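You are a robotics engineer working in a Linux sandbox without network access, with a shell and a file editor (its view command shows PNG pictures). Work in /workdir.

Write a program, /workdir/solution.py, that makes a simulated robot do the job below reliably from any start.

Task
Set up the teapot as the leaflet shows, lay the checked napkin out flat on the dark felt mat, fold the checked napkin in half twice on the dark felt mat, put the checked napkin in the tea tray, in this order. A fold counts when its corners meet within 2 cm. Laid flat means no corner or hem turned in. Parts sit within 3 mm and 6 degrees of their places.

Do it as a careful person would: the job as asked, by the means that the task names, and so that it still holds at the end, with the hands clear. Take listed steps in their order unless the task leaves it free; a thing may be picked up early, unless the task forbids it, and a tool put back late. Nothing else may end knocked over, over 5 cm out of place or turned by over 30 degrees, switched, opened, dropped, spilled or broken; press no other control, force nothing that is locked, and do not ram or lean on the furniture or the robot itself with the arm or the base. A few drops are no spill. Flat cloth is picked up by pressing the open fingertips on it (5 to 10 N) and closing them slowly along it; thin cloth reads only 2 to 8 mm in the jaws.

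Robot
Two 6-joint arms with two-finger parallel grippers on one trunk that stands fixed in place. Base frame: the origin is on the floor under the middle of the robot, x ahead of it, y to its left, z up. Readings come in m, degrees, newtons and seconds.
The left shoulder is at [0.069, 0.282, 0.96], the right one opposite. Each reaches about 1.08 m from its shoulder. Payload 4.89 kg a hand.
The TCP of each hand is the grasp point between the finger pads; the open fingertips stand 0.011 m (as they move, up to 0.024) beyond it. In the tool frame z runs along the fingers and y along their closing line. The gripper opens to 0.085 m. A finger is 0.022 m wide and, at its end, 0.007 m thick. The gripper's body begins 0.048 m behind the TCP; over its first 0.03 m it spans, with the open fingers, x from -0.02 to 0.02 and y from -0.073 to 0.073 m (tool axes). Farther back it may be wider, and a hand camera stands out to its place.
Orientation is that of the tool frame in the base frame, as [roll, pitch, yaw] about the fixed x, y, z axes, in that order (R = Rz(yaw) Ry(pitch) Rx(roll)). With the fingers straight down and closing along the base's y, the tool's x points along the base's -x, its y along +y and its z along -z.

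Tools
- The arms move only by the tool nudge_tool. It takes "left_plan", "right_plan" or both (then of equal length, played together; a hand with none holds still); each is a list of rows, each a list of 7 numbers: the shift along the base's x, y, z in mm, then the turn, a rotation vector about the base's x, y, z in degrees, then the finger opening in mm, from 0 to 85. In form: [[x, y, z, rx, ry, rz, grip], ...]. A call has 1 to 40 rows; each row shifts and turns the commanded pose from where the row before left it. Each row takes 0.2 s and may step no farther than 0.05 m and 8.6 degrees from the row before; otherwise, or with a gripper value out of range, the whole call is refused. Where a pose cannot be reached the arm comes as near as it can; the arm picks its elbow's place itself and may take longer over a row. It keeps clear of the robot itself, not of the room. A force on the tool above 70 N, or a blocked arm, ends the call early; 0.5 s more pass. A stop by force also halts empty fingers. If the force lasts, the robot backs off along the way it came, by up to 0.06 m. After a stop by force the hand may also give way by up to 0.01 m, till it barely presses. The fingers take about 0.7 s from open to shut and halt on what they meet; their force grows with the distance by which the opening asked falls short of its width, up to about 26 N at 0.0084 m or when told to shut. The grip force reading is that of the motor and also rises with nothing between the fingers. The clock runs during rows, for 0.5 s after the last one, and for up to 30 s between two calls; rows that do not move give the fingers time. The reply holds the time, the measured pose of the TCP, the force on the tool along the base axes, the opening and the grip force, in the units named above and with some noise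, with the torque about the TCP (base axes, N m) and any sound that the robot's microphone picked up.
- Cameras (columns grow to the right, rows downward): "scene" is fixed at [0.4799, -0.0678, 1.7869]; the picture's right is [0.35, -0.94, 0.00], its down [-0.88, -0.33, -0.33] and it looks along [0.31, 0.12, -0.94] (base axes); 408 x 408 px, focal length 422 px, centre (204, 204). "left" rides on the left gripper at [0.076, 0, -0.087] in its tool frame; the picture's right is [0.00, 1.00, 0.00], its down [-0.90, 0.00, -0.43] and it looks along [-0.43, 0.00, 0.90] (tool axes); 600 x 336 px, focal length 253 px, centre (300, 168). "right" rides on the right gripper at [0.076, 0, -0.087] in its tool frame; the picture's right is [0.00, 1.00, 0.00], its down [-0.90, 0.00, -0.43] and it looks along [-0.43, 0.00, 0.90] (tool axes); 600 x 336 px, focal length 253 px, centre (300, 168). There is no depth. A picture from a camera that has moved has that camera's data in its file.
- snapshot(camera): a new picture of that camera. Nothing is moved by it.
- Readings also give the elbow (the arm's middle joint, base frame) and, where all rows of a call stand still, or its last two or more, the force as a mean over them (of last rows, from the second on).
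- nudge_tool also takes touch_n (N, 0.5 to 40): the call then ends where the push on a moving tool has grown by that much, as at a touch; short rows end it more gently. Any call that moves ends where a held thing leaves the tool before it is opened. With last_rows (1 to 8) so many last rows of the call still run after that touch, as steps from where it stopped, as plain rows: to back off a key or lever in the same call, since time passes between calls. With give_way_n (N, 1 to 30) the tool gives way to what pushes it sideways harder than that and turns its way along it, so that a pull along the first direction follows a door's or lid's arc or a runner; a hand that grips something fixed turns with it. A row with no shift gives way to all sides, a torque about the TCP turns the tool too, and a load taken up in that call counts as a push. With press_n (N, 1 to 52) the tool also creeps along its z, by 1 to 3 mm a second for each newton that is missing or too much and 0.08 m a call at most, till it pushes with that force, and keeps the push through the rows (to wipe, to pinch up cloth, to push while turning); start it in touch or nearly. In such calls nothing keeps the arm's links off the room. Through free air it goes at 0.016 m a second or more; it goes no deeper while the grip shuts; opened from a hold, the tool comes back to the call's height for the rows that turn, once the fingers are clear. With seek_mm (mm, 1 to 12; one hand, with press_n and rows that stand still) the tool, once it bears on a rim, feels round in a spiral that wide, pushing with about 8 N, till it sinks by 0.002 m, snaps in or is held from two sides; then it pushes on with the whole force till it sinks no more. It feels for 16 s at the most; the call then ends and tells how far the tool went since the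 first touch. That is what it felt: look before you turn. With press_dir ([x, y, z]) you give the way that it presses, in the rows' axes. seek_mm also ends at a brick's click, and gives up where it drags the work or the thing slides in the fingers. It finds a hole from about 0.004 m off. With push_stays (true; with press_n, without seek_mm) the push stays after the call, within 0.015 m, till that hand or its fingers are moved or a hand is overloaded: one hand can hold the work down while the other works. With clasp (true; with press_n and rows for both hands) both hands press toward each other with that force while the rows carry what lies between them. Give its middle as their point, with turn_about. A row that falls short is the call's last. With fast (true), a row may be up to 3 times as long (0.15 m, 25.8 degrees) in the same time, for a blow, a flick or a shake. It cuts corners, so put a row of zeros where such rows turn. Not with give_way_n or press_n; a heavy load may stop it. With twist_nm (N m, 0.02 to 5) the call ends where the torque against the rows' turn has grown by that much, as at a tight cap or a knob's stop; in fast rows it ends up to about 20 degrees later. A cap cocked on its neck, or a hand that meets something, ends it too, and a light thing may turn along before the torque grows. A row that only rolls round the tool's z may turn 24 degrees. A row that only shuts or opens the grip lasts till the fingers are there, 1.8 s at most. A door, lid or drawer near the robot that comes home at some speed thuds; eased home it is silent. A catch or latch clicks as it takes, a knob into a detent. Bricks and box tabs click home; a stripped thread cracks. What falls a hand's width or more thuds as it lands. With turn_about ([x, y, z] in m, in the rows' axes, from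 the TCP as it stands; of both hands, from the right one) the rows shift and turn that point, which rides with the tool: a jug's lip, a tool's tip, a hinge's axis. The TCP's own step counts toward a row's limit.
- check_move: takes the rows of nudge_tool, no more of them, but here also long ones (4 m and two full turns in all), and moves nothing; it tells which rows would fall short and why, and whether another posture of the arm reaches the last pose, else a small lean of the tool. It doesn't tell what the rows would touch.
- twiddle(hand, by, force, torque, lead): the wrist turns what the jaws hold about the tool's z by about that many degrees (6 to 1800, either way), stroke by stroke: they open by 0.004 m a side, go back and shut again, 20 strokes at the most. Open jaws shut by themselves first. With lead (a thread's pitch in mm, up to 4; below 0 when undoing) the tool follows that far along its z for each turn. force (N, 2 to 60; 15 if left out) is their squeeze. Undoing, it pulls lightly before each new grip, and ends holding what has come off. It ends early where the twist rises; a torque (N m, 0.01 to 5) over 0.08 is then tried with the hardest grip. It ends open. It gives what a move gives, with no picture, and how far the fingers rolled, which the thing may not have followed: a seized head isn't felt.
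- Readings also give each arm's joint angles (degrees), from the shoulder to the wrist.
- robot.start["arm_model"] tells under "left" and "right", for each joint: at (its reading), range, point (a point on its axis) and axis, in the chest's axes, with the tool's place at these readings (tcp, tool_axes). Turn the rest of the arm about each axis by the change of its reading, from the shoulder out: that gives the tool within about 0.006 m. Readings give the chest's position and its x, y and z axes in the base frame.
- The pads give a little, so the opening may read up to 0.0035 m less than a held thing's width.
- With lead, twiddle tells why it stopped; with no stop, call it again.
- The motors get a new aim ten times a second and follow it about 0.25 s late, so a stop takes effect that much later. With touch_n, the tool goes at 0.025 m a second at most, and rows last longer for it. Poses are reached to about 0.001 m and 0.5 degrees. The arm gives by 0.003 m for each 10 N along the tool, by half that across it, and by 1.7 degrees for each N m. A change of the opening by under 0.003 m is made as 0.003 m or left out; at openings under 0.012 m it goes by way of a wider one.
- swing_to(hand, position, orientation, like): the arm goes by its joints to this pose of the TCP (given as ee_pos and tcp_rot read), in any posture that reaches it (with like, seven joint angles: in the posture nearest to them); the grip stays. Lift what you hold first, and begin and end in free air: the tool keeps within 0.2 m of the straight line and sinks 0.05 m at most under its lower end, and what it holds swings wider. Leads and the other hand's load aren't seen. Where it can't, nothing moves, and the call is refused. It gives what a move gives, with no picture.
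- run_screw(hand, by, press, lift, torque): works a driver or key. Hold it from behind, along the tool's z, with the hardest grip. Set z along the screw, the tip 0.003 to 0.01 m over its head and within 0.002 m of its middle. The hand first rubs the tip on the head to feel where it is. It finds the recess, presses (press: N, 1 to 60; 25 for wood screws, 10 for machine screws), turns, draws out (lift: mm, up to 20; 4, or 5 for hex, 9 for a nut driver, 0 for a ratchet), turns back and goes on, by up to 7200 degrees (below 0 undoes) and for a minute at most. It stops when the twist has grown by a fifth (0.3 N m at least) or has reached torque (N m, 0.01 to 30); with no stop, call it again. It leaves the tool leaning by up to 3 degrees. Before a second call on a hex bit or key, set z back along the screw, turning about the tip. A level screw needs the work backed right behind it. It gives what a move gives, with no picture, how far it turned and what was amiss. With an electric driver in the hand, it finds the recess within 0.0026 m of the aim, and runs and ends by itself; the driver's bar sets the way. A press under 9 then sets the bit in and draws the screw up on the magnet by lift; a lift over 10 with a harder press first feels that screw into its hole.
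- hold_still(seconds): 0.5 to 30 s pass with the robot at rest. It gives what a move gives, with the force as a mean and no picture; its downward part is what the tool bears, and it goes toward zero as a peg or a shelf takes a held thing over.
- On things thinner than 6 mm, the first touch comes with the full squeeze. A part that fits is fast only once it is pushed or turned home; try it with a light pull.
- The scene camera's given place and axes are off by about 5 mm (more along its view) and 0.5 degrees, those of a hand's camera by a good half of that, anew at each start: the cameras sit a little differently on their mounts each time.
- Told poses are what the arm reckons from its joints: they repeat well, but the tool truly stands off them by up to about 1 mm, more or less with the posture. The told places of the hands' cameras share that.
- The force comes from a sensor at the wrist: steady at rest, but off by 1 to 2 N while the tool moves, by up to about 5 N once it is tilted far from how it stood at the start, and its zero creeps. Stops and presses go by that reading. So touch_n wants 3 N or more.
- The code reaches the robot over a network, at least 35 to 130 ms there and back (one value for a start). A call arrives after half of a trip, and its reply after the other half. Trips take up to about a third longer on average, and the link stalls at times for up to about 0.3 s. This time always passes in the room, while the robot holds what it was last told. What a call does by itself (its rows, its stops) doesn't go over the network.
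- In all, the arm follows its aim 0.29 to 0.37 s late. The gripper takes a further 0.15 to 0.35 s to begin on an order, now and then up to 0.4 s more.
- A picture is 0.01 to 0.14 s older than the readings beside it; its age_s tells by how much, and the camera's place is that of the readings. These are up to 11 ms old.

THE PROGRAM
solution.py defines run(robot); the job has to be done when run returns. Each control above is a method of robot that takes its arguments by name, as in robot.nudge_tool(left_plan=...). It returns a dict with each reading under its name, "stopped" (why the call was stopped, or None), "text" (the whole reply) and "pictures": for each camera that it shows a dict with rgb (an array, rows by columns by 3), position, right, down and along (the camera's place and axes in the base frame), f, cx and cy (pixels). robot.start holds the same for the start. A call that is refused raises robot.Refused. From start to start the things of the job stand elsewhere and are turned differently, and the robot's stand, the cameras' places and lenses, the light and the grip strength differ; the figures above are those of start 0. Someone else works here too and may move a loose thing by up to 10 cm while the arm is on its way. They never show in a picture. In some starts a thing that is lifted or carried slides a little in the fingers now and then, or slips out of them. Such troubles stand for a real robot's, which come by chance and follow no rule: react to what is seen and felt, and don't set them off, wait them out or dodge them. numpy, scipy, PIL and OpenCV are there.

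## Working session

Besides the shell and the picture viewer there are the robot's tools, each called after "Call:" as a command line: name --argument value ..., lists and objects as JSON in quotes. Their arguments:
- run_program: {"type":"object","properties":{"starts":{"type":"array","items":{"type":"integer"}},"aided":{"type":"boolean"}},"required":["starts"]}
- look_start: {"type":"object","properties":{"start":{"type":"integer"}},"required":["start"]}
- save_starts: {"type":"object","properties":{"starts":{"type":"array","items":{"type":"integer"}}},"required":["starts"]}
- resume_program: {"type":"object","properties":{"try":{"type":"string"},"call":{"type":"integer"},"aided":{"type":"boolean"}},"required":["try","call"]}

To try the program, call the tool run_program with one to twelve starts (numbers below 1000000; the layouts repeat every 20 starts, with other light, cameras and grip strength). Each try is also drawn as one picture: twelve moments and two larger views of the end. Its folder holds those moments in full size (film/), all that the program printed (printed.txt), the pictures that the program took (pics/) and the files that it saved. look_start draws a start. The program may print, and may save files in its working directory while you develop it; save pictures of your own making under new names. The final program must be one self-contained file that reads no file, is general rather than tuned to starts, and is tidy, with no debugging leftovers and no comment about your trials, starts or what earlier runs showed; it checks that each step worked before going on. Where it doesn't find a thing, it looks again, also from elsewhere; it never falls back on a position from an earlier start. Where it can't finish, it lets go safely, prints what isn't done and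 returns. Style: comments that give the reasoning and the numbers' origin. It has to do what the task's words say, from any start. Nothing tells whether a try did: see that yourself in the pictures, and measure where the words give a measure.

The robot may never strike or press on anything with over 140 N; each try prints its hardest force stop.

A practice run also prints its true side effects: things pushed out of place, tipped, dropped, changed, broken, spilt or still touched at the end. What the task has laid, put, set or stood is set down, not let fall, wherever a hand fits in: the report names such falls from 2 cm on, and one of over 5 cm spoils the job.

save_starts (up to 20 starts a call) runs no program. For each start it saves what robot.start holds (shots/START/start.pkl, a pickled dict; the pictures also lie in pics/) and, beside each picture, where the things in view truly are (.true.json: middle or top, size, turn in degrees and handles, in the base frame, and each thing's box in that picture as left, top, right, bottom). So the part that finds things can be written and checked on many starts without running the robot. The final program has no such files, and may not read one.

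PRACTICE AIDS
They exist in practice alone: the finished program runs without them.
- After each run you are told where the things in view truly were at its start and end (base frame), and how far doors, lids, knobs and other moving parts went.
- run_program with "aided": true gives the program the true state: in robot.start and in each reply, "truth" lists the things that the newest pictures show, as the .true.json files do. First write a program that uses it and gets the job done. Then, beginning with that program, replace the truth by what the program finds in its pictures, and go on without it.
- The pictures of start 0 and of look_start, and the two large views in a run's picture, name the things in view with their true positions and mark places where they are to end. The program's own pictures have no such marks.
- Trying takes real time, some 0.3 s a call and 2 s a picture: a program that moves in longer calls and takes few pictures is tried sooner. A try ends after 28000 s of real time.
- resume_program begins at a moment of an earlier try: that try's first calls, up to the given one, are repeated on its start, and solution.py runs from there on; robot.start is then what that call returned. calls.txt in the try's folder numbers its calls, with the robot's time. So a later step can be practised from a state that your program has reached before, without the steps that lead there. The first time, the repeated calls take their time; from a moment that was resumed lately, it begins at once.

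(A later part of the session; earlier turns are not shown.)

```bash
cd /workdir/dev; cat p2_things.py p3_table.py
```

```text
# ---------------------------------------------------------------- the things and how to find them
# Sizes are in mm, measured in calibrated close-ups. A thing's frame has its origin in the
# middle of its foot and z up; the pot's x runs toward its handle.

def circle(radius, z, count=24):
    angle = np.arange(count) * 2 * np.pi / count
    return np.c_[radius * np.cos(angle), radius * np.sin(angle), np.full(count, z)] * MM


def rectangle(half_x, half_y, z):
    corners = np.array([(half_x, half_y, z), (-half_x, half_y, z), (-half_x, -half_y, z), (half_x, -half_y, z)])
    return np.stack([corners, np.roll(corners, -1, axis=0)], 1) * MM


def resampled(line, step):
    line = np.array(line, float)
    run = np.r_[0, np.cumsum(np.linalg.norm(np.diff(line, axis=0), axis=1))]
    return np.stack([np.interp(np.arange(step / 2, run[-1], step), run, column) for column in line.T], 1)


def curve(corners):
    """A smooth (r, z) line through the corners, in steps of 0.05 mm."""
    r, z = np.array(corners, float).T
    heights = np.arange(z[0], z[-1], 0.05)
    return np.c_[CubicSpline(z, r)(heights), heights]


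class Thing:
    """The shape and colours of something rigid.

    section: its cut through the axis as (r, z) corners; rings: circular edges (r, z);
    flanks: curved sides as (r, z) lines from the bottom up; tubes: (x, z, radius) lines;
    bars: straight edges; probes: (points, colour, wanted) for the rough search;
    posts: (x, y, radius, top) cylinders that enclose it, for clearance checks.
    """

    def __init__(self, name, probes, posts=(), section=None, rings=(), flanks=(), tubes=(), bars=None,
                 yaws=(0.0,), grid=3.0):
        self.name, self.probes, self.rings, self.bars, self.yaws = name, probes, rings, bars, yaws
        self.grid, self.posts = grid * MM, np.array(posts).reshape(-1, 4) * MM
        self.flanks = [curve(flank) * MM for flank in flanks]
        self.tubes = [resampled(tube, 3.5) * MM for tube in tubes]
        self.solid = np.zeros((200, 140), np.uint8)  # half-millimetre cells, z by r
        if section is not None:
            cv2.fillPoly(self.solid, [np.round(np.array(section) * 2).astype(np.int32)], 1)
            self.solid = cv2.erode(self.solid, np.ones((3, 3)))
        self.turns = len(yaws) > 1

    def posts_at(self, pose):
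        feet = pose.out(self.posts[:, :3] * (1, 1, 0))
        return np.c_[feet[:, :2], self.posts[:, 2], feet[:, 2] + self.posts[:, 3]]

    def blocks(self, points, eye):
        """Which points this thing hides from the eye, all in its own frame."""
        way = points[:, None] + unit(eye - points)[:, None] * np.arange(2, 120, 1.5)[:, None] * MM
        r, z = np.hypot(way[..., 0], way[..., 1]) * 2 / MM, way[..., 2] * 2 / MM
        inside = (z >= 0) & (self.solid[np.clip(z, 0, 199).astype(int), np.minimum(r, 139).astype(int)] > 0)
        for tube in self.tubes:
            for x, height, radius in tube[::2]:
                inside |= np.linalg.norm(way - (x, 0, height), axis=-1) < radius - 1 * MM
        return inside.any(1)

    def edges(self, eye):
        """Points and tangents of the edges and silhouettes that face the eye, in its own frame."""
        found = [] if self.bars is None else [segments(self.bars, int(np.clip(apart(*self.bars[0]) / (4 * MM), 4, 40)))]
        for radius, z in self.rings:
            points = circle(radius, z, 48)
            found.append((points, unit(np.cross(UP, points))))
        for flank in self.flanks:
            dr, dz = unit(np.gradient(flank, axis=0)).T
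            cosine = (flank[:, 0] + dr * (eye[2] - flank[:, 1]) / np.maximum(dz, 1e-3)) / apart(eye, (0, 0))
            real = np.abs(cosine) < 1
            for side in (1, -1) if real.any() else ():
                angle = np.radians(heading(eye)) + side * np.arccos(cosine[real])
                out = np.c_[np.cos(angle), np.sin(angle), 0 * angle]
                points = out * flank[real, :1] + UP * flank[real, 1:]
                tangents = unit(np.cross(out * dz[real, None] - UP * dr[real, None], eye - points))
                run = np.r_[0, np.cumsum(np.linalg.norm(np.diff(points, axis=0), axis=1))]
                spaced = np.unique(run // (3 * MM), return_index=True)[1]
                found.append((points[spaced], tangents[spaced]))
        for tube in self.tubes:
            middle = np.c_[tube[:, 0], 0 * tube[:, 0], tube[:, 1]]
            along = unit(np.gradient(middle, axis=0))
            found += [(middle + side * tube[:, 2:] * unit(np.cross(along, eye - middle)), along) for side in (1, -1)]
        points, tangents = map(np.concatenate, zip(*found))
        seen = ~self.blocks(points, eye)
        return points[seen], tangents[seen]

    def fit(self, view, pose, spread, others=(), **how):
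        """fit_pose for this thing; `others` are (thing, pose) pairs that may hide parts of it."""
        def outline(now):
            points, tangents = self.edges(now.into(view.camera.p))
            seen = view.shows(now.out(points))
            for thing, place in others:
                seen &= ~thing.blocks(place.into(now.out(points)), place.into(view.camera.p))
            return points[seen], tangents[seen]

        return fit_pose(view, outline, pose, spread, **how)

    def likeness(self, view, places, R):
        """0 to 1 for each of the places: how well the colours there fit this thing."""
        score = np.ones(len(places))
        for points, colour, wanted in self.probes:
            alive = np.flatnonzero(score > 0.08)
            score[score <= 0.08] = 0
            if len(alive):
                spots = places[alive, None] + points @ R.T
                if colour == "edge":
                    pixels, normals = view.normals(spots, np.cross(UP, points) @ R.T / MM / 25)
                    share = ramp(view.edge_strength(pixels, normals, 1.0).mean(1), 0.0, 0.6)
                else:
                    share = view.sample(view.colour(colour), view.pixel(spots)).mean(1)
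                score[alive] *= share if wanted else 1 - share
        return score

    def candidates(self, view, low, high, z, count=4):
        """The likeliest upright poses with the foot at height z, between the corners low and high."""
        x, y = np.meshgrid(np.arange(low[0], high[0], self.grid), np.arange(low[1], high[1], self.grid))
        places = np.c_[x.ravel(), y.ravel(), np.full(x.size, z)]
        first, colour, _ = self.probes[0]  # the first probe does not depend on the turn: a quick sieve
        places = places[view.sample(view.colour(colour), view.pixel(places[:, None] + first)).mean(1) > 0.3]
        scores = np.array([self.likeness(view, places, turned(yaw * UP)) for yaw in self.yaws])
        found = []
        while len(found) < count and scores.size and scores.max() > 0:
            turn, place = np.unravel_index(scores.argmax(), scores.shape)
            found.append((upright(places[place], self.yaws[turn]), scores.max()))
            scores[:, np.linalg.norm(places - places[place], axis=1) < 15 * MM] = 0
        return found


def spokes(radii, z, beside=0.0):
    """Points along the four arms of the cross, or that far beside them."""
    arm = np.array([(r, side * beside, z) for r in radii for side in ((1, -1) if beside else (0,))]) * MM
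    return np.concatenate([arm @ turned(yaw * UP).T for yaw in (0, 90, 180, 270)])


def line_points(*points):
    return np.array(points, float) * MM


NOTCH = np.array([[(50.3, y, 44), (55.3, y, 44)] for y in (3.7, -3.7)])
WARMER = Thing("warmer",
               probes=[(circle(53, 44, 12), "blue", True), (circle(25, 30, 12), "blue", True),
                       (circle(80, 20), "blue", False), (circle(56, 44), "edge", True)],
               section=[(0, 0), (56, 0), (56, 44), (50, 44), (50, 6), (0, 6)], rings=[(55.9, 44), (49.8, 44)],
               flanks=[[(55.9, 6), (55.9, 42)]],
               bars=np.concatenate([NOTCH @ turned(yaw * UP).T for yaw in (0, 90, 180, 270)]) * MM,
               posts=[(*circle(53, 0, 48)[k, :2] / MM, 4, 44) for k in range(48)])
GLASS = Thing("tealight glass",
              probes=[(circle(14, 11, 8), "warm", True), (circle(21, 12, 16), "warm", True),
                      (circle(40, 6, 8)[::2], "white", False), (circle(23.4, 12), "edge", True)],
              section=[(0, 0), (22, 0), (23.4, 2), (23.4, 13), (20.5, 13), (20.5, 3), (0, 3)],
              rings=[(23.4, 13), (20.5, 13), (23.4, 2.2), (20.5, 2.6)], flanks=[[(23.4, 2), (23.4, 13)]],
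              posts=[(0, 0, 23.5, 13)])
TEALIGHT = Thing("tealight",
                 probes=[(circle(7, 16, 6), "white", True), (circle(15, 16, 12), "white", True),
                         (circle(27, 16, 16), "white", False), (circle(19, 16), "edge", True)],
                 section=[(0, 0), (19, 0), (19, 16), (0, 16)], rings=[(19, 16), (19, 0.5)],
                 flanks=[[(19, 1), (19, 15)]], posts=[(0, 0, 19, 16)])
CROSS = Thing("warmer cross",
              probes=[(circle(1, 14, 3), "line", True), (spokes((12, 20, 28), 14), "line", True),
                      (spokes((38, 46, 55), 14), "line", True), (spokes((22, 45), 14, 12), "line", False),
                      (spokes((72,), 14), "line", False)],
              bars=np.concatenate([np.array([[(6, y, 14), (59, y, 14)] for y in (2, -2)]) @ turned(yaw * UP).T
                                   for yaw in (0, 90, 180, 270)]) * MM,
              posts=[(*p[:2] / MM, 5, 14) for p in spokes(range(0, 57, 8), 0)], yaws=np.arange(0, 90, 4.0), grid=2.0)
POT_SIDE = [(31.5, 2.4), (42.5, 8.4), (46.5, 16.4), (49.3, 27.4), (48.4, 38.4), (45.4, 50.4), (37.3, 62.4)]
POT = Thing("teapot",
            probes=[(circle(38, 62, 12), "blue", True), (circle(14, 76, 8), "blue", False),
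                    (circle(25, 76), "edge", True), (circle(110, 40, 12), "blue", False),
                    (line_points((58, 0, 60), (66, 0, 60), (74, 0, 58), (80, 0, 45)), "blue", True),
                    (line_points((-60, 0, 32), (-68, 0, 42), (-75, 0, 56), (-81, 0, 66)), "blue", True),
                    (line_points((68, 16, 60), (68, -16, 60), (-72, 18, 48), (-72, -18, 48)), "blue", False)],
            section=[(0, 0), *POT_SIDE, (30, 69), (28, 76), (25, 76), (25, 68), (45, 40), (40, 8), (0, 4)],
            rings=[(25, 76)], flanks=[POT_SIDE],
            tubes=[[(46, 58.2, 5.6), (66.8, 60.3, 5.6), (74.7, 56.6, 5.6), (78.4, 50.6, 5.6), (79.4, 35.9, 5.6),
                    (74.8, 26.5, 5.6), (69.8, 24, 5.6), (52, 20.9, 5.6)],
                   [(-53.4, 26.8, 9.1), (-66.2, 34.6, 7.8), (-69.5, 40.4, 7.2), (-73.7, 57.1, 5.8), (-83.8, 69.7, 4.9)]],
            posts=[(0, 0, 50, 50), (0, 0, 44, 62), (0, 0, 32, 76), (55, 0, 7, 65), (67, 0, 7, 65), (79, 0, 7, 62),
                   (-58, 0, 10, 42), (-70, 0, 8, 60), (-81, 0, 7, 75)], yaws=np.arange(0, 360, 6.0))
INFUSER = Thing("tea infuser",
                probes=[(circle(24.5, 60, 12), "grey", True), (circle(12, 60, 8), "grey", True),
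                        (circle(24.5, 60), "line", True), (circle(27.5, 60), "edge", True),
                        (circle(21.7, 60), "edge", True), (circle(38, 60, 12), "blue", False)],
                section=[(0, 0), (21, 0), (23.8, 3), (23.8, 50), (27.5, 50.5), (27.5, 60), (21.7, 60), (21.7, 4), (0, 4)],
                rings=[(27.5, 60.2), (21.7, 60.2), (27.5, 50.5), (23.8, 3)], flanks=[[(23.8, 4), (23.8, 48)]],
                posts=[(0, 0, 27.5, 60)], grid=2.0)
LID = Thing("teapot lid",
            probes=[(circle(10, 20, 6), "blue", True), (circle(22, 12, 12), "blue", True),
                    (circle(38, 10, 16), "blue", False), (circle(28, 10), "edge", True)],
            section=[(0, 0), (20, 0), (20, 6), (28, 7), (28, 10.3), (6.5, 16), (8.5, 28), (7, 33), (0, 33)],
            rings=[(28, 10.3)], flanks=[[(6.6, 17), (8.6, 27), (8.2, 31)]], posts=[(0, 0, 28, 14), (0, 0, 9, 33)])

MAT_HALF, MAT_THICK = 180.0, 3.0
MAT = Thing("felt mat",
            probes=[(circle(120, 0, 12), "felt", True), (segments(rectangle(168, 168, 0), 8)[0], "felt", True),
                    (segments(rectangle(192, 192, 0), 8)[0], "felt", False)],
            bars=rectangle(MAT_HALF, MAT_HALF, 0), yaws=np.arange(-45, 45, 5.0), grid=8.0)
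TRAY_FLOOR, TRAY_INSIDE = 6.0, np.array([186.0, 111.0])
TRAY = Thing("tea tray",
             probes=[(circle(60, 6, 12), "warm", True), (segments(rectangle(185, 110, 24), 8)[0], "warm", True),
                     (segments(rectangle(215, 138, 10), 8)[0], "warm", False)],
             bars=rectangle(194, 119, 21), yaws=np.arange(-90, 90, 5.0), grid=8.0,
             posts=[(*p[:2] / MM, 7, 24) for p in segments(rectangle(190, 115, 0), 36)[0]])


def colour_cast(view, mat):
    """The tint that a camera gives the grey felt."""
    x, y = np.meshgrid(*[np.linspace(-0.16, 0.16, 25)] * 2)
    points = mat.out(np.c_[x.ravel(), y.ravel(), 0 * x.ravel()])
    pixels = view.pixel(points[view.shows(points)])[None]
    return tuple(float(np.median(view.sample(tint, pixels))) + old for tint, old in zip(view.tint(), view.cast))


# ---------------------------------------------------------------- what stands where

PARTS = (GLASS, TEALIGHT, CROSS, POT, INFUSER, LID)  # in the leaflet's order


def note(*words):
    print(*words)


class Table:
    """Knows where things stand, finds them again, and moves the hands safely among them."""

    def __init__(self, rig):
        self.rig = rig
        self.place = {}                      # thing -> its pose when last seen
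        self.level = {}                      # hand -> height of the felt as that arm reckons it
        self.scene_shift = np.zeros(3)       # what the scene camera's findings are off by
        self.front = 0.0                     # x of the table's near edge
        self.heap = np.zeros((0, 4))         # posts that enclose the napkin

    # -- surveying

    def parked(self, hand):
        """Beside and in front of the table, out of the scene camera's sight lines."""
        return tool((hand.base[0] + 0.36, hand.base[1] + hand.side * 0.03, hand.base[2] + 0.05))

    def park(self, *hands):
        for hand in hands or self.rig.hands:
            if np.linalg.norm(hand.pose.p - self.parked(hand).p) > 0.02:
                self.travel(hand, self.parked(hand))

    def scene(self):
        view = self.rig.scene()
        view.camera = view.camera.moved(self.scene_shift)
        return view

    def survey(self):
        """Calibrates the cameras and finds mat, tray, warmer and the loose parts."""
        rig = self.rig
        rig.go({hand: [self.parked(hand)] for hand in rig.hands})
        view = self.scene()
        found = MAT.candidates(view, (0.5, -0.6), (1.1, 0.6), TABLE + MAT_THICK * MM, 1)
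        if not found or found[0][1] < 0.3:
            raise Stuck("the felt mat is not to be seen")
        rough = MAT.fit(view, found[0][0], (10, 10, 0, 0, 0, 5))[0]
        rig.cast = colour_cast(view, rough)
        for hand in rig.hands:
            self.place[MAT] = self.calibrate(hand, rough)
        self.scene_shift = at(self.place[MAT].p - rough.p, 0)
        self.front = self.place[MAT].p[0] - (MAT_HALF + 35) * MM
        view = self.scene()
        middle = self.place[MAT].p
        found = TRAY.candidates(view, middle - (0.3, 0.7, 0), middle + (0.3, 0.7, 0), TABLE, 1)
        if not found or found[0][1] < 0.3:
            raise Stuck("the tea tray is not to be seen")
        self.place[TRAY] = TRAY.fit(view, found[0][0], (10, 10, 0, 0, 0, 5))[0]
        for thing in (WARMER, *PARTS):
            self.spot(thing, view)

    def calibrate(self, hand, mat):
        """Looks at the mat from two sides: the fingers tell the camera's mount, the mat's
        edges (a 36 cm square) its place and height, the felt the colour cast."""
        pictures = [self.rig.robot.start["pictures"][hand.name]]
        for yaw, back, lean in ((-20, 0.12, 0), (-50, 0.17, 15)):
            hand.go(tool(mat.p - back * toward(hand.side * yaw) + 0.24 * UP, hand.side * yaw, lean), rest=1)
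            pictures.append(hand.picture())
        hand.go(self.parked(hand))
        mount, share = camera_on_tool(pictures)
        if share > 0.5:
            hand.mount = mount
        views = [hand.view(picture) for picture in pictures[1:]]
        fits = [MAT.fit(view, mat, (15, 15, 5, 0, 0, 3), reaches=(16, 8, 4, 2, 1.5, 1.5))[0] for view in views]
        mat = upright(np.mean([fit.p for fit in fits], axis=0), fits[0].yaw)
        hand.cast = colour_cast(views[0], mat)
        self.level[hand] = mat.p[2]
        note("cal", hand.name, share, mount.p - CAMERA.p, [f.p for f in fits], hand.cast)
        return mat

    def ground(self, xy, hand=None):
        """Height of what lies under xy: felt, tray or bare table."""
        felt = self.level[hand or self.rig.right]
        if np.all(np.abs(self.place[TRAY].into(at(xy, 0))[:2]) < TRAY_INSIDE * MM):
            return felt + (TRAY_FLOOR - MAT_THICK) * MM
        if np.all(np.abs(self.place[MAT].into(at(xy, 0))[:2]) < MAT_HALF * MM):
            return felt
        return felt - MAT_THICK * MM

    def spot(self, thing, view):
        """Looks for a thing in a scene picture, first where it last was. Tells whether it was found."""
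        middle, last = self.place[MAT].p, self.place.get(thing)
        # Wood is as warm as amber glass, and the leaflet's drawings are as blue as the warmer.
        least = 0.7 if thing is GLASS else 0.45
        if last:
            for pose, score in thing.candidates(view, last.p - 0.008, last.p + 0.008, middle[2], 1):
                if score > least and abs(wrap(pose.yaw - last.yaw, 90 if thing is CROSS else 180)) * thing.turns < 10:
                    return True
        for pose, score in thing.candidates(view, middle - (0.25, 0.65, 0), middle + (0.25, 0.6, 0), middle[2], 8):
            if score > least and (thing is not WARMER or self.ground(pose.p) > self.ground(middle)):
                self.place[thing] = upright(at(pose.p, self.ground(pose.p)), pose.yaw)
                return True
        return False

    def others(self, thing):
        return [(other, pose) for other, pose in self.place.items() if other is not thing and other.solid.any()]

    def measure(self, thing, view, near, radius, z=None):
        """The thing's exact pose in a hand's picture, searched within `radius` of `near`, or None."""
        best, best_share = None, 0.55
        for rough, score in thing.candidates(view, near - radius, near + radius, near[2] if z is None else z, 3):
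            if score < 0.2 or best_share > 0.75:
                break
            for flip in (0, 180) if thing is POT else (0,):  # from afar, spout and handle look alike
                pose, share = thing.fit(view, upright(rough.p, rough.yaw + flip), (5, 5, 2, 3, 3, 5 * thing.turns),
                                        self.others(thing), reaches=(6, 4, 2.5, 1.5, 1.5))
                if share > best_share:
                    best, best_share = pose, share
        note("measure", thing.name, None if best is None else (best.p, best.yaw, best.tilt), best_share)
        return best

    def refit(self, thing, view, pose):
        """The exact pose of a thing that is known to a few millimetres, or None if it is not there."""
        best, best_share = None, 0.45
        for shift in np.array([(0, 0, 0), (0, 0, -1), (1, 0, 0), (-1, 0, 0), (0, 1, 0), (0, -1, 0), (0, 0, 1)]) * 2.5 * MM:
            fit, share = thing.fit(view, pose, (3, 3, 3, 3, 3, 4 * thing.turns), self.others(thing),
                                   reaches=(5, 3, 2, 1.5, 1.5), start=pose.moved(shift))
            if share > best_share + 0.02:
                best, best_share = fit, share
            if best_share > 0.85:
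                break
        note("refit", thing.name, None if best is None else ((best.p - pose.p) / MM, wrap(best.yaw - pose.yaw), best.tilt), best_share)
        return best

    def search(self, thing):
        """Looks the table over with the hands' cameras for a part that the scene camera does not show."""
        middle = self.place[MAT].p
        for hand, aside in ((self.rig.right, 0.0), (self.rig.right, -0.28), (self.rig.left, 0.12), (self.rig.left, 0.35)):
            for ahead in (-0.1, 0.08):
                spot = middle + (ahead, aside, 0)
                self.travel(hand, tool(spot + (-0.05, 0, 0.17), 0, 5))
                view = hand.view()
                pose = self.measure(thing, view, spot, 0.2, self.ground(spot, hand))
                if pose:
                    self.place[thing] = pose
                    return
            self.park(hand)
        raise Stuck(f"the {thing.name} is not to be found")

    # -- keeping clear

    def posts(self, skip=()):
        return np.concatenate([self.heap, *(thing.posts_at(pose) for thing, pose in self.place.items() if thing not in skip)])

    def clearance(self, points, posts):
        """Least distance from the points to the posts, or to the leaflet that leans back
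        from about 8 cm behind the mat."""
        middle = self.place[MAT].p
        leaflet = middle[0] + (MAT_HALF + 70) * MM + 0.4 * (points[:, 2] - middle[2]) - points[:, 0]
        low, high = points.min(0) - 0.1, points.max(0) + 0.1
        posts = posts[np.all((posts[:, :2] > low[:2]) & (posts[:, :2] < high[:2]), axis=1)]
        gaps = np.maximum(np.linalg.norm(points[:, None, :2] - posts[:, :2], axis=2) - posts[:, 2],
                          points[:, None, 2] - posts[:, 3])
        return min(gaps.min(initial=0.1), leaflet.min())

    def route(self, start, via, goal, points, posts, margin):
        """Poses from start by way of `via` to goal, each raised as far as the posts ask, and those raises."""
        run = np.cumsum([0, apart(start.p, via), apart(via, goal.p) + 1e-6])
        shares = np.linspace(0, 1, int(max(run[2] / 0.015, swept_angle(start, goal) / 6, abs(start.p[2] - goal.p[2]) / 0.02)) + 2)
        poses = between(start, goal, shares)
        raises = []
        for pose, share in zip(poses, shares):
            pose.p[:2] = [np.interp(share * run[2], run, corners) for corners in zip(start.p[:2], via, goal.p[:2])]
            spots = pose.out(points)
            near = posts[np.linalg.norm(posts[:, :2] - pose.p[:2], axis=1) < 0.2 + posts[:, 2]]
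            over = np.linalg.norm(spots[:, None, :2] - near[:, :2], axis=2) < near[:, 2] + margin
            raises.append((near[:, 3] + 0.6 * margin - spots[:, 2:])[over].max(initial=0))
        # The arm rounds corners, so it climbs two steps early and not much steeper than 45 degrees.
        steps = np.abs(np.subtract.outer(*[np.arange(len(poses))] * 2))
        raises = (np.array(raises) - 0.02 * np.maximum(steps - 1, 0)).max(1)
        return [pose.raised(height) for pose, height in zip(poses, raises)], raises

    def travel(self, hand, goal, load=None, skip=(), land=True):
        """Goes to `goal` over or round what stands about; without `land` it stays above what is there.

        A load (points in the tool frame) goes slowly and by the lowest way, so that it does
        not fall far if it slips. Returns why the move stopped early, or None.
        """
        start, posts, points = hand.pose, self.posts(skip), gripper_points(hand.opening)
        vias, margin, speed = [start.p[:2]], 25 * MM, 0.22
        if load is not None:
            points, margin, speed = np.concatenate([points, load]), 14 * MM, 0.1
            middle, way = (start.p + goal.p) / 2, goal.p - start.p
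            vias += [(middle + along * way + aside * unit(np.cross(UP, way)))[:2]
                     for along in (-0.5, -0.25, 0, 0.25, 0.5) for aside in (-0.18, -0.12, -0.06, 0.06, 0.12, 0.18)]

        def cost(route):
            poses, raises = route
            lengths = np.linalg.norm(np.diff([pose.p for pose in poses], axis=0), axis=1)
            beyond = min(pose.p[0] for pose in poses) < min(start.p[0], goal.p[0], self.front + 0.04) - 0.01
            return lengths @ (1 + (raises[1:] / 0.025) ** 2) + 10 * beyond + 10 * (not hand.reaches(*poses, spare=0))

        poses, raises = min((self.route(start, via, goal, points, posts, margin) for via in vias), key=cost)
        legs = [[poses[0]]] * bool(raises[0] > 3 * MM) + [poses[1:]] + [[goal]] * bool(land and raises[-1] > 0)
        for leg in legs:
            stopped = hand.go(*leg, speed=speed)
            if stopped:
                return stopped
        return None
```

```bash
cd /workdir/dev; cat p4_tea.py
```

```text
# ---------------------------------------------------------------- setting up the teapot

class Step:
    """One panel of the leaflet. Lengths in mm.

    on, seat: what the part goes on and how far above that its foot ends; entry: how far above
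    the seat it first meets an edge; width: what the jaws read on it; tips: how far above its
    foot the lowest corner of the fingertips goes; lean: the most that the tool may lean at the
    seat; turns: the turns against the warmer that are right, if it is not round.
    """

    def __init__(self, on, seat, entry, width, tips, lean, turns=None):
        self.on, self.seat, self.entry, self.width = on, seat * MM, entry * MM, width
        self.tips, self.lean, self.turns = tips * MM, lean, turns


STEPS = {GLASS: Step(WARMER, seat=6, entry=3, width=46.8, tips=4.5, lean=20),
         TEALIGHT: Step(GLASS, seat=3, entry=10, width=38, tips=8, lean=20),
         CROSS: Step(WARMER, seat=35.5, entry=8.5, width=4, tips=3, lean=25, turns=(0, 90, 180, 270)),
         POT: Step(WARMER, seat=49.5, entry=0.5, width=6.5, tips=70.5, lean=15, turns=(-90,)),
         INFUSER: Step(POT, seat=25.5, entry=50.5, width=55, tips=49.5, lean=25),
         LID: Step(INFUSER, seat=53, entry=7, width=17, tips=16.5, lean=25)}
PLAY = 16.0        # the jaws open this much wider than the part, mm
LOOK = 55 * MM     # a picture from this far back shows the whole part clear of the fingers
CARRY = 10 * MM    # how high things are carried where the way is free


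class Grasp:
    """A way to take a part: the tool's pose in the part's frame."""

    def __init__(self, thing, pose, yaw, lean, side=0):
        step = STEPS[thing]
        self.thing, self.yaw, self.lean, self.side = thing, yaw, lean, side
        point = (step.tips + 11 * MM * abs(np.sin(np.radians(lean))) * (thing is not POT)) * UP
        if thing is CROSS:  # by one arm, clear of the two that cross it
            point = point - 22 * MM * toward(yaw) * (-1 if lean < 0 else 1)
        if thing is POT:  # the belly is wider than the jaws, so by the rim, one finger inside
            point = point + 26.3 * MM * side * toward(yaw + 90)
        level = upright(pose.p, pose.yaw)
        self.tool = level.inverse() @ tips_at(pose.p + point, step.width, yaw, lean)

    def at(self, pose):
        return upright(pose.p, pose.yaw) @ self.tool

    def again(self, pose, planned):
        """The same grasp on the part as it was measured from close by."""
        turn = wrap(pose.yaw - planned.yaw, 90) if self.thing is CROSS else 0
        return Grasp(self.thing, pose, self.yaw + turn, self.lean, self.side)


def backed(pose, distance=LOOK):
    return pose.moved(-distance * pose.R[:, 2])


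def outline_points(thing):
    """Points round a thing's foot, for carrying it clear of others."""
    return np.concatenate([circle(r / MM, 0, 12 if r > 15 * MM else 4) + (x, y, 0) for x, y, r, _ in thing.posts])


class TeaSet:
    """Builds the set up in the leaflet's order. Only the right arm reaches the warmer."""

    def __init__(self, table):
        self.table, self.rig, self.place = table, table.rig, table.place
        self.seated = [WARMER]

    def set_up(self):
        self.measure_warmer()
        for thing in PARTS:
            for _ in range(10):  # a part takes one move, or up to three with relays; the rest are second tries
                if self.move(*self.approach(thing)):
                    self.seated.append(thing)
                    break
            else:
                raise Stuck(f"the {thing.name} is not in its place")
        self.table.park()

    def measure_warmer(self):
        hand = self.rig.right
        if WARMER not in self.place:
            raise Stuck("the warmer is not to be seen")
        rough = self.place[WARMER]
        for aside in (0, 25, -25):
            yaw = heading(rough.p - hand.base) + aside
            self.table.travel(hand, backed(tips_at(rough.p + 0.05 * UP - 0.02 * toward(yaw), OPEN, yaw, 10), 0.04))
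            view = hand.view()
            found = self.table.measure(WARMER, view, rough.p, 0.03)
            if found:
                # The notches, found by trying them all round, say how the cross and the spout lie.
                points, tangents = segments(WARMER.bars, 3)
                turns = [upright(found.p, yaw) for yaw in np.arange(-45, 45, 1.0)]
                scores = [view.edge_strength(*view.normals(turn.out(points)[None], tangents @ turn.R.T), 0.7).mean()
                          for turn in turns]
                self.place[WARMER] = WARMER.fit(view, turns[int(np.argmax(scores))], (2, 2, 2, 0, 0, 1), reaches=(2, 1.5, 1.5))[0]
                note("warmer", self.place[WARMER].p, self.place[WARMER].yaw, np.sort(scores)[[-1, -8]])
                return
        raise Stuck("the warmer is not to be made out")

    def seat(self, thing, turn=0.0):
        step = STEPS[thing]
        return upright(self.place[step.on].p + step.seat * UP, self.place[WARMER].yaw + turn)

    def sits(self, thing, pose):
        """Within 2 mm and 4 degrees, which leaves 1 mm and 2 degrees for the error of measuring."""
        seat, turns = self.seat(thing), STEPS[thing].turns
        askew = min(abs(wrap(pose.yaw - seat.yaw - turn)) for turn in turns) if turns else 0
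        note("sits", thing.name, (pose.p - seat.p) / MM, askew, pose.tilt)
        return apart(pose.p, seat.p) < 2 * MM and abs(pose.p[2] - seat.p[2]) < 2 * MM and max(askew, pose.tilt) < 4

    # -- planning

    def grasps(self, thing, hand, without=None):
        """The grasps that this hand reaches with room to spare, the best first."""
        pose = self.place[thing]
        step, azimuth = STEPS[thing], heading(pose.p - hand.base)
        yaws = wrap(pose.yaw + np.arange(0, 360, 90)) if thing is CROSS else wrap(azimuth + np.arange(-150, 151, 15))
        points = gripper_points(step.width + PLAY)
        skip = [thing, without] + [other for other in self.seated if other is not WARMER or thing not in (GLASS, TEALIGHT)]
        posts, ground = self.table.posts(skip), self.table.ground(pose.p, hand)
        found = []
        for yaw, lean, side in itertools.product(yaws, range(0, 41, 5), (1, -1) if thing is POT else (0,)):
            # Leaning only serves the reach, so it is always away from the robot.
            lean *= 1 if abs(wrap(yaw - azimuth)) <= 90 else -1
            grasp = Grasp(thing, pose, yaw, lean, side)
            goal = grasp.at(pose)
            if hand.reaches(goal, goal.raised(0.02), backed(goal)) and abs(lean) <= (30 if thing is POT else 40):
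                room = min(self.table.clearance(tool_pose.out(points), posts) for tool_pose in (goal, backed(goal, LOOK / 2)))
                if room > 3 * MM and goal.out(points[-27:])[:, 2].min() > ground + 10 * MM:
                    found.append((abs(lean) / 10 + abs(wrap(yaw - azimuth)) / 60 + 3 * ramp(room, 20 * MM, 0), grasp))
        return [grasp for _, grasp in sorted(found, key=lambda pair: pair[0])]

    def way_in(self, grasp):
        """The part's pose in its seat with which the right arm gets it there in this grasp, or None."""
        hand, thing = self.rig.right, grasp.thing
        step = STEPS[thing]
        if abs(grasp.lean) > step.lean:
            return None
        turns = step.turns
        if turns is None:
            ahead = heading(self.seat(thing).p - hand.base) - yaw_and_swing(grasp.tool)[0] - self.place[WARMER].yaw
            turns = [ahead] if grasp.lean >= 0 else [ahead + 150, ahead - 150]
        for turn in turns:
            goal = grasp.at(self.seat(thing, turn))
            if hand.reaches(goal, goal.raised(step.entry + 0.01), goal.raised(0.035), spare=8 * MM):
                return self.seat(thing, turn)
        return None

    def relay(self, thing, wanted):
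        """(hand, grasp, place): the shortest move of a part to a free place on the mat that `wanted` likes."""
        pose, posts, points = self.place[thing], self.table.posts([thing]), gripper_points(STEPS[thing].width + PLAY)
        options = [(hand, grasp) for hand in self.rig.hands for grasp in self.grasps(thing, hand)[:4]]
        steps = np.arange(-0.12, 0.121, 0.02)
        spots = [self.place[MAT].out((x, y, 0)) for x in steps for y in steps]
        for spot in sorted(spots, key=lambda spot: apart(spot, pose.p)) if options else ():
            for turn in (0, 45, -45) if thing is POT else (0,):
                goal = upright(spot, pose.yaw + turn)
                if self.table.clearance(goal.out(outline_points(thing)), posts) < 20 * MM or not wanted(goal):
                    continue
                for hand, grasp in sorted(options, key=lambda option: abs(option[1].lean)):
                    goal = upright(at(spot, self.table.level[hand]), goal.yaw)
                    held = grasp.at(goal)
                    if hand.reaches(held, backed(held)) and self.table.clearance(held.out(points), posts) > 10 * MM:
                        return hand, grasp, goal
        return None

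    def plan(self, thing):
        """The next move for this part: into its seat, else nearer, else a neighbour out of the way."""
        pose, right = self.place[thing], self.rig.right
        for grasp in self.grasps(thing, right):
            seat = self.way_in(grasp)
            if seat:
                return right, grasp, seat
        move = self.relay(thing, lambda goal: apart(goal.p, right.base) < 0.87 and apart(goal.p, pose.p) > 0.03)
        others = [other for other in PARTS if other is not thing and other in self.place and other not in self.seated]
        for other in sorted(others, key=lambda other: apart(self.place[other].p, pose.p))[:2]:
            if move:
                break
            points = gripper_points(STEPS[thing].width + PLAY)
            needs = [grasp.at(pose).out(points) for hand in self.rig.hands for grasp in self.grasps(thing, hand, other)[:6]]
            move = self.relay(other, lambda goal: any(self.table.clearance(need, other.posts_at(goal)) > 15 * MM
                                                      for need in needs))
        if not move:
            raise Stuck(f"no hand gets at the {thing.name}")
        return move

    # -- doing

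    def find_loose(self):
        """Finds the parts that are still to go in anew: someone may have moved them."""
        self.table.park()
        view = self.table.scene()
        for thing in PARTS:
            if thing not in self.seated and not self.on_warmer(thing) and not self.table.spot(thing, view):
                self.place.pop(thing, None)

    def on_warmer(self, thing):
        return thing in self.place and apart(self.place[thing].p, self.place[WARMER].p) < 0.04

    def approach(self, thing):
        """Plans the next move and brings the hand to where it sees the part lie as planned."""
        for attempt in range(8):
            if not self.on_warmer(thing) and (attempt == 0 or thing not in self.place):
                self.find_loose()
            if thing not in self.place:
                self.table.search(thing)
            hand, grasp, goal = self.plan(thing)
            part, planned = grasp.thing, self.place[grasp.thing]
            self.table.park(*(other for other in self.rig.hands if other is not hand))
            hand.set_grip(STEPS[part].width + PLAY)
            self.table.travel(hand, backed(grasp.at(planned)))
            view = hand.view()
            if self.on_warmer(part):
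                pose = self.table.refit(part, view, planned)
            else:
                pose = self.table.measure(part, view, planned.p, 0.025, self.table.ground(planned.p, hand))
            if pose is None:
                del self.place[part]
                self.place.pop(thing, None)
                continue
            self.place[part] = pose
            turn = wrap(pose.yaw - planned.yaw, 90 if part is CROSS else 360) * part.turns
            if apart(pose.p, planned.p) < 10 * MM and abs(turn) < 10:
                return hand, grasp.again(pose, planned), goal
        raise Stuck(f"the {thing.name} is not to be found")

    def holds(self, hand, thing):
        """The pads give by up to 3.5 mm; empty jaws go on to 9 mm under the width, or shut."""
        width = STEPS[thing].width
        return max(width - 5, 1.5) < hand.opening < width + 4

    def let_go(self, hand, thing):
        hand.set_grip(STEPS[thing].width + 12)
        hand.go(backed(hand.pose, 0.02), speed=0.05)
        hand.go(backed(hand.pose, LOOK - 0.02), speed=0.1, rest=1)

    def in_hand(self, hand, thing, held):
        """The part's pose in the tool frame; it shifts as the jaws close and may slide later."""
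        view = hand.view()
        pose = self.table.refit(thing, view, view.gripper @ held)
        return held if pose is None else view.gripper.inverse() @ pose

    def move(self, hand, grasp, goal):
        """Takes a part and puts it at `goal`. Tells whether it then sits in its seat."""
        thing, step = grasp.thing, STEPS[grasp.thing]
        into_seat = apart(goal.p, self.place[WARMER].p) < 0.02
        start = grasp.at(self.place[thing])
        hand.go(backed(start, 0.02), speed=0.1)
        hand.settle(backed(start, 0.02), within=0.5 * MM)
        if not hand.go(start, touch_n=5):
            hand.set_grip(step.width - 9)  # 9 mm short gives the full squeeze
        note("take", thing.name, hand.name, grasp.yaw, grasp.lean, hand.opening, self.rig.reading["stopped"])
        if not self.holds(hand, thing):
            self.let_go(hand, thing)
            return False

        # A steep grip on the pot's rim does not last, so on the mat the pot only skims the felt.
        lift = 3 * MM if thing is POT and not into_seat else CARRY
        hand.go(start.raised(lift), speed=0.04, rest=1)
        held = self.in_hand(hand, thing, grasp.tool.inverse())
        over = grasp.at(goal).raised(lift)
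        self.table.travel(hand, over, held.out(outline_points(thing)), skip=[thing], land=not into_seat)
        if self.holds(hand, thing):
            if into_seat:
                self.insert(hand, thing, held, goal)
            else:
                hand.go(over.raised(-lift - 3 * MM), speed=0.01, touch_n=4)
        arrived = self.holds(hand, thing)
        last = hand.pose @ held
        self.let_go(hand, thing)
        if arrived and not into_seat:
            self.place[thing] = upright(last.p, last.yaw)
            return False
        pose = self.table.refit(thing, hand.view(), goal) if apart(last.p, goal.p) < 0.03 else None
        if pose is None:
            del self.place[thing]
            return False
        self.place[thing] = pose
        return into_seat and self.sits(thing, pose)

    def insert(self, hand, thing, held, seat):
        """Lowers the held part into its seat; where it meets an edge it tries a little to each side."""
        step = STEPS[thing]
        for aside in np.array([(0, 0), (0, 0), (1, 0), (-1, 0), (0, 1), (0, -1)]) * 1.3 * MM:
            held = self.in_hand(hand, thing, held)
            goal = seat.moved(at(aside, 0)) @ held.inverse()
            above = goal.raised(step.entry + 3 * MM)
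            hand.go(above.raised(max(0, hand.pose.p[2] - above.p[2])), above, speed=0.06)
            hand.settle(above)
            hand.go(goal.raised(-2.5 * MM), speed=0.01, touch_n=4)
            gap = hand.pose.p[2] - goal.p[2]
            note("insert", thing.name, "gap", gap / MM, "tilt", (hand.pose @ held).tilt, "slack", hand.slack(above))
            # The fingers meet the glass's rim 2 mm before the tealight is down.
            if gap < (4.5 if thing is TEALIGHT else 2.0) * MM or not self.holds(hand, thing):
                return
            hand.go(above, speed=0.03, rest=1)
        hand.go(goal, speed=0.01, touch_n=4)
```

```bash
cd /workdir/dev; cat dbg.py cx.py e5.py; echo ------; cat c5.py; echo -----; cat lib.py tl.py mont.py; ls ../v | tail -50; ls ../shots
```

```text
np.set_printoptions(suppress=True, precision=4, linewidth=200)
def truth_of(reply):
    out = {}
    for t in reply.get("truth") or []:
        out.setdefault(t["name"] + ("_top" if "top" in t else ""), t)
    return out
def shot(rig, cam, name):
    r = rig.robot.snapshot(camera=cam)
    cv2.imwrite(f"{name}.png", r["pictures"][cam]["rgb"][:, :, ::-1])
    import pickle
    r["last"] = {k: v for k, v in rig.reading.items() if k != "pictures"}
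    pickle.dump(r, open(f"{name}.pkl", "wb"))
    return r
def state(hand, label=""):
    r = hand.rig.reading
    n = hand.name
    print(label, n, "p", hand.pose.p, "F", r[n + "_contact_force"], "T", r[n + "_ft_torque"], "w %.1f" % hand.opening, "gf", r[n + "_gripper_force"], r.get("stopped"), "t", r["time_s"])
def note(*words):
    def f(w):
        if isinstance(w, (float, np.floating)): return round(float(w), 3)
        if isinstance(w, tuple): return " ".join(str(f(x)) for x in w)
        return w
    print(*[f(w) for w in words])
def save_state(table, name="state.pkl"):
    import pickle
    rig = table.rig
    pickle.dump(dict(start=rig.robot.start if not hasattr(rig, "start0") else rig.start0, cast=rig.cast,
                     hands={h.name: (h.mount.p, h.mount.R, h.cast, table.level[h], h.grip) for h in rig.hands},
                     place={t.name: (p.p, p.R) for t, p in table.place.items()}, shift=table.scene_shift, front=table.front), open(name, "wb"))
def load_state(robot, path):
    import pickle
    d = pickle.load(open(path, "rb"))
    class Stub: start = d["start"]
    rig = Rig(Stub); rig.robot = robot; rig.start0 = d["start"]; rig.cast = d["cast"]
    rig.reading = robot.hold_still(seconds=0.5)
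    table = Table(rig)
    for h in rig.hands:
        p, R, h.cast, table.level[h], h.grip = d["hands"][h.name]; h.mount = Pose(p, R)
    things = {t.name: t for t in (MAT, TRAY, WARMER, *PARTS)}
    table.place.update({things[n]: Pose(*v) for n, v in d["place"].items()})
    table.scene_shift, table.front = d["shift"], d["front"]
    return table
def nap(rig, label, cam="scene"):
    r = shot(rig, cam, label)
    t = truth_of(r).get("checked napkin")
    print(label, None if t is None else {k: v for k, v in t.items() if k not in ("name", "box", "corners")})
    return t
def pinch(table, hand, point, yaw, lean=0, span=40, press=7, name=None):
    rig = table.rig
    if abs(hand.grip - span) > 1: hand.set_grip(span)
    g = tips_at(at(point, table.ground(point, hand)), span, yaw, lean)
    now = hand.pose
    hand.go(now.raised(max(0, 0.86 - now.p[2])), g.raised(0.07)); hand.go(g.raised(0.02), speed=0.08); hand.settle(g.raised(0.008), 0.5 * MM)
    if name: shot(rig, hand.name, name + "a")
    rows = [[0] * 6 + [span]] * 4 + [[0] * 6 + [w] for w in np.linspace(span - 3, 0, 12)] + [[0] * 7] * 2
    rig.nudge({hand: rows}, press_n=press, press_dir=[0, 0, -1]); hand.grip = 0
    state(hand, "pinched")
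    if name: shot(rig, hand.name, name + "b")
def top_view(table, hand, point, name, h=0.2):
    hand.set_grip(85)
    hand.go(tool(at(point, 0.743 + h) + (0.02, 0, 0), 0, -12), rest=1)
    return nap(table.rig, name, hand.name)
def trial(table, hand, point, yaw, span, press, step, name, lean=0, wait=6):
    rig = table.rig
    hand.set_grip(span)
    g = tips_at(at(point, table.ground(point, hand)), span, yaw, lean)
    hand.go(g.raised(0.035)); hand.go(g.raised(0.005), speed=0.08)
    t0 = rig.reading["time_s"]
    rows = [[0] * 6 + [span]] * wait + [[0] * 6 + [w] for w in np.arange(span - step, 12, -step)] + [[0] * 7] * 3
    rig.nudge({hand: rows}, press_n=press, press_dir=[0, 0, -1]); hand.grip = 0
    z = hand.pose.p[2] - tip_reach(0) - table.ground(point, hand); f = hand.force[2]; t1 = rig.reading["time_s"]
    w0 = hand.opening
    hand.go(hand.pose.raised(0.02), speed=0.05, rest=1)
    print(name, "span", span, "N", press, "step", step, "-> w %.1f %.1f gf" % (w0, hand.opening), rig.reading[hand.name + "_gripper_force"], "z %.1f f %.1f dt %.1f" % (z * 1000, f, t1 - t0))
    shot(rig, hand.name, name)
    hand.go(hand.pose.raised(-0.017), speed=0.05); hand.set_grip(span); hand.go(hand.pose.raised(0.03))
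def run(robot):
    rig = Rig(robot); table = Table(rig); table.survey()
    try:
        TeaSet(table).set_up()
    except Stuck as e:
        print("STUCK", e)
    save_state(table)
    print("-" * 1900)
------
def run(robot):
    table = load_state(robot, "/workdir/runs/009_start1/state.pkl"); rig = table.rig
    L, R = rig.left, rig.right
    L.grip = 85; R.grip = 40
    t = nap(rig, "t0")
    K = np.array(t["own_corners"])
    hem = unit(at(K[0] - K[3], 0)); inward = np.cross(hem, UP)
    a = heading(inward)
    for i, (span, press, step) in enumerate([(32, 10, 4), (45, 7, 4), (60, 7, 4), (85, 7, 4), (60, 10, 8), (45, 15, 4)]):
        trial(table, L, K[3] + (0.06 + 0.032 * i) * hem + 0.016 * inward, a, span, press, step, f"q{i}")
-----
import os
_d=os.path.dirname(os.path.abspath(__file__))
import glob
for _f in sorted(glob.glob(_d+'/p[0-9]_*.py')): exec(compile(open(_f).read(),_f,'exec'))
from tl import *
def mount_of(run,cam):
    fs=sorted(glob.glob(f'/workdir/runs/{run}/pics/*_{cam}.png'))[:3]
    return camera_on_tool([ld(f) for f in fs])[0]
def hview(p,mount,opening=85,cast=(0,0)):
    g=told_pose(p)@CAMERA.inverse()
    return View(p,g@mount,g,opening,cast)
def draw(view,items,sc=3,crop=None,rot=True):
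    im=cv2.resize(view.rgb[:,:,::-1],None,fx=sc,fy=sc,interpolation=cv2.INTER_CUBIC)
    allp=[]
    for th,pose in items:
        pts,t=th.edges(pose.into(view.camera.p)); pts=pose.out(pts); pts=pts[view.shows(pts)]
        px=(view.pixel(pts)+.5)*sc-.5; allp.append(px)
        for x,y in px: cv2.circle(im,(int(round(x)),int(round(y))),1,(0,0,255),-1)
    if crop:
        a=np.concatenate(allp); c=(a.min(0)+a.max(0))/2
        im=cv2.getRectSubPix(im,(crop,crop),tuple(map(float,c)))
    return cv2.rotate(im,cv2.ROTATE_180) if rot else im
def save(ims,name='a',cols=3):
    H=max(i.shape[0] for i in ims); W=max(i.shape[1] for i in ims); rows=(len(ims)+cols-1)//cols
    M=np.zeros((rows*H,min(cols,len(ims))*W,3),np.uint8)
    for k,i in enumerate(ims): M[k//cols*H:k//cols*H+i.shape[0],k%cols*W:k%cols*W+i.shape[1]]=i
    cv2.imwrite(f'/workdir/v/{name}.png',M)
import pickle, json, numpy as np
np.set_printoptions(suppress=True,precision=2,linewidth=190)
def start(i): return pickle.load(open(f'/workdir/shots/{i}/start.pkl','rb'))
def truth(i):
    seen={}
    for c in ['scene','left','right']:
        for t in json.load(open(f'/workdir/shots/{i}/pics/000_{c}.true.json'))['things']:
            seen.setdefault(t['name']+('_top' if 'top' in t else ''),t)
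    return seen
class RB:
    def __init__(s,st): s.start=st
import cv2, glob
def ld(path):
    """picture dict from a run's pics/NNN_cam(.png)"""
    path=path.replace('.png','')
    j=json.load(open(path+'.json'))
    j['rgb']=cv2.imread(path+'.png')[:,:,::-1].copy()
    return j
#!/usr/bin/env python3
"""mont.py out.png scale cols [-r] files..."""
import sys, cv2, numpy as np, os
out, sc, cols = sys.argv[1], float(sys.argv[2]), int(sys.argv[3])
fs = sys.argv[4:]; rot = '-r' in fs; fs=[f for f in fs if f!='-r']
ims=[]
for f in fs:
    im=cv2.imread(f)
    if rot and im.shape[1]==600: im=cv2.rotate(im,cv2.ROTATE_180)
    im=cv2.resize(im,None,fx=sc,fy=sc,interpolation=cv2.INTER_CUBIC if sc>1 else cv2.INTER_AREA)
    cv2.putText(im,os.path.basename(f)[:-4],(5,16),0,0.5,(0,255,255),1)
    ims.append(im)
H=max(i.shape[0] for i in ims); W=max(i.shape[1] for i in ims)
rows=(len(ims)+cols-1)//cols
M=np.zeros((rows*H,cols*W,3),np.uint8)
for k,i in enumerate(ims): M[k//cols*H:k//cols*H+i.shape[0],k%cols*W:k%cols*W+i.shape[1]]=i
cv2.imwrite(out,M)
a.png
b.png
s0.png
sc0.png
sc1.png
0
1
10
11
12
13
14
15
16
17
18
19
2
3
4
5
6
7
8
9
```

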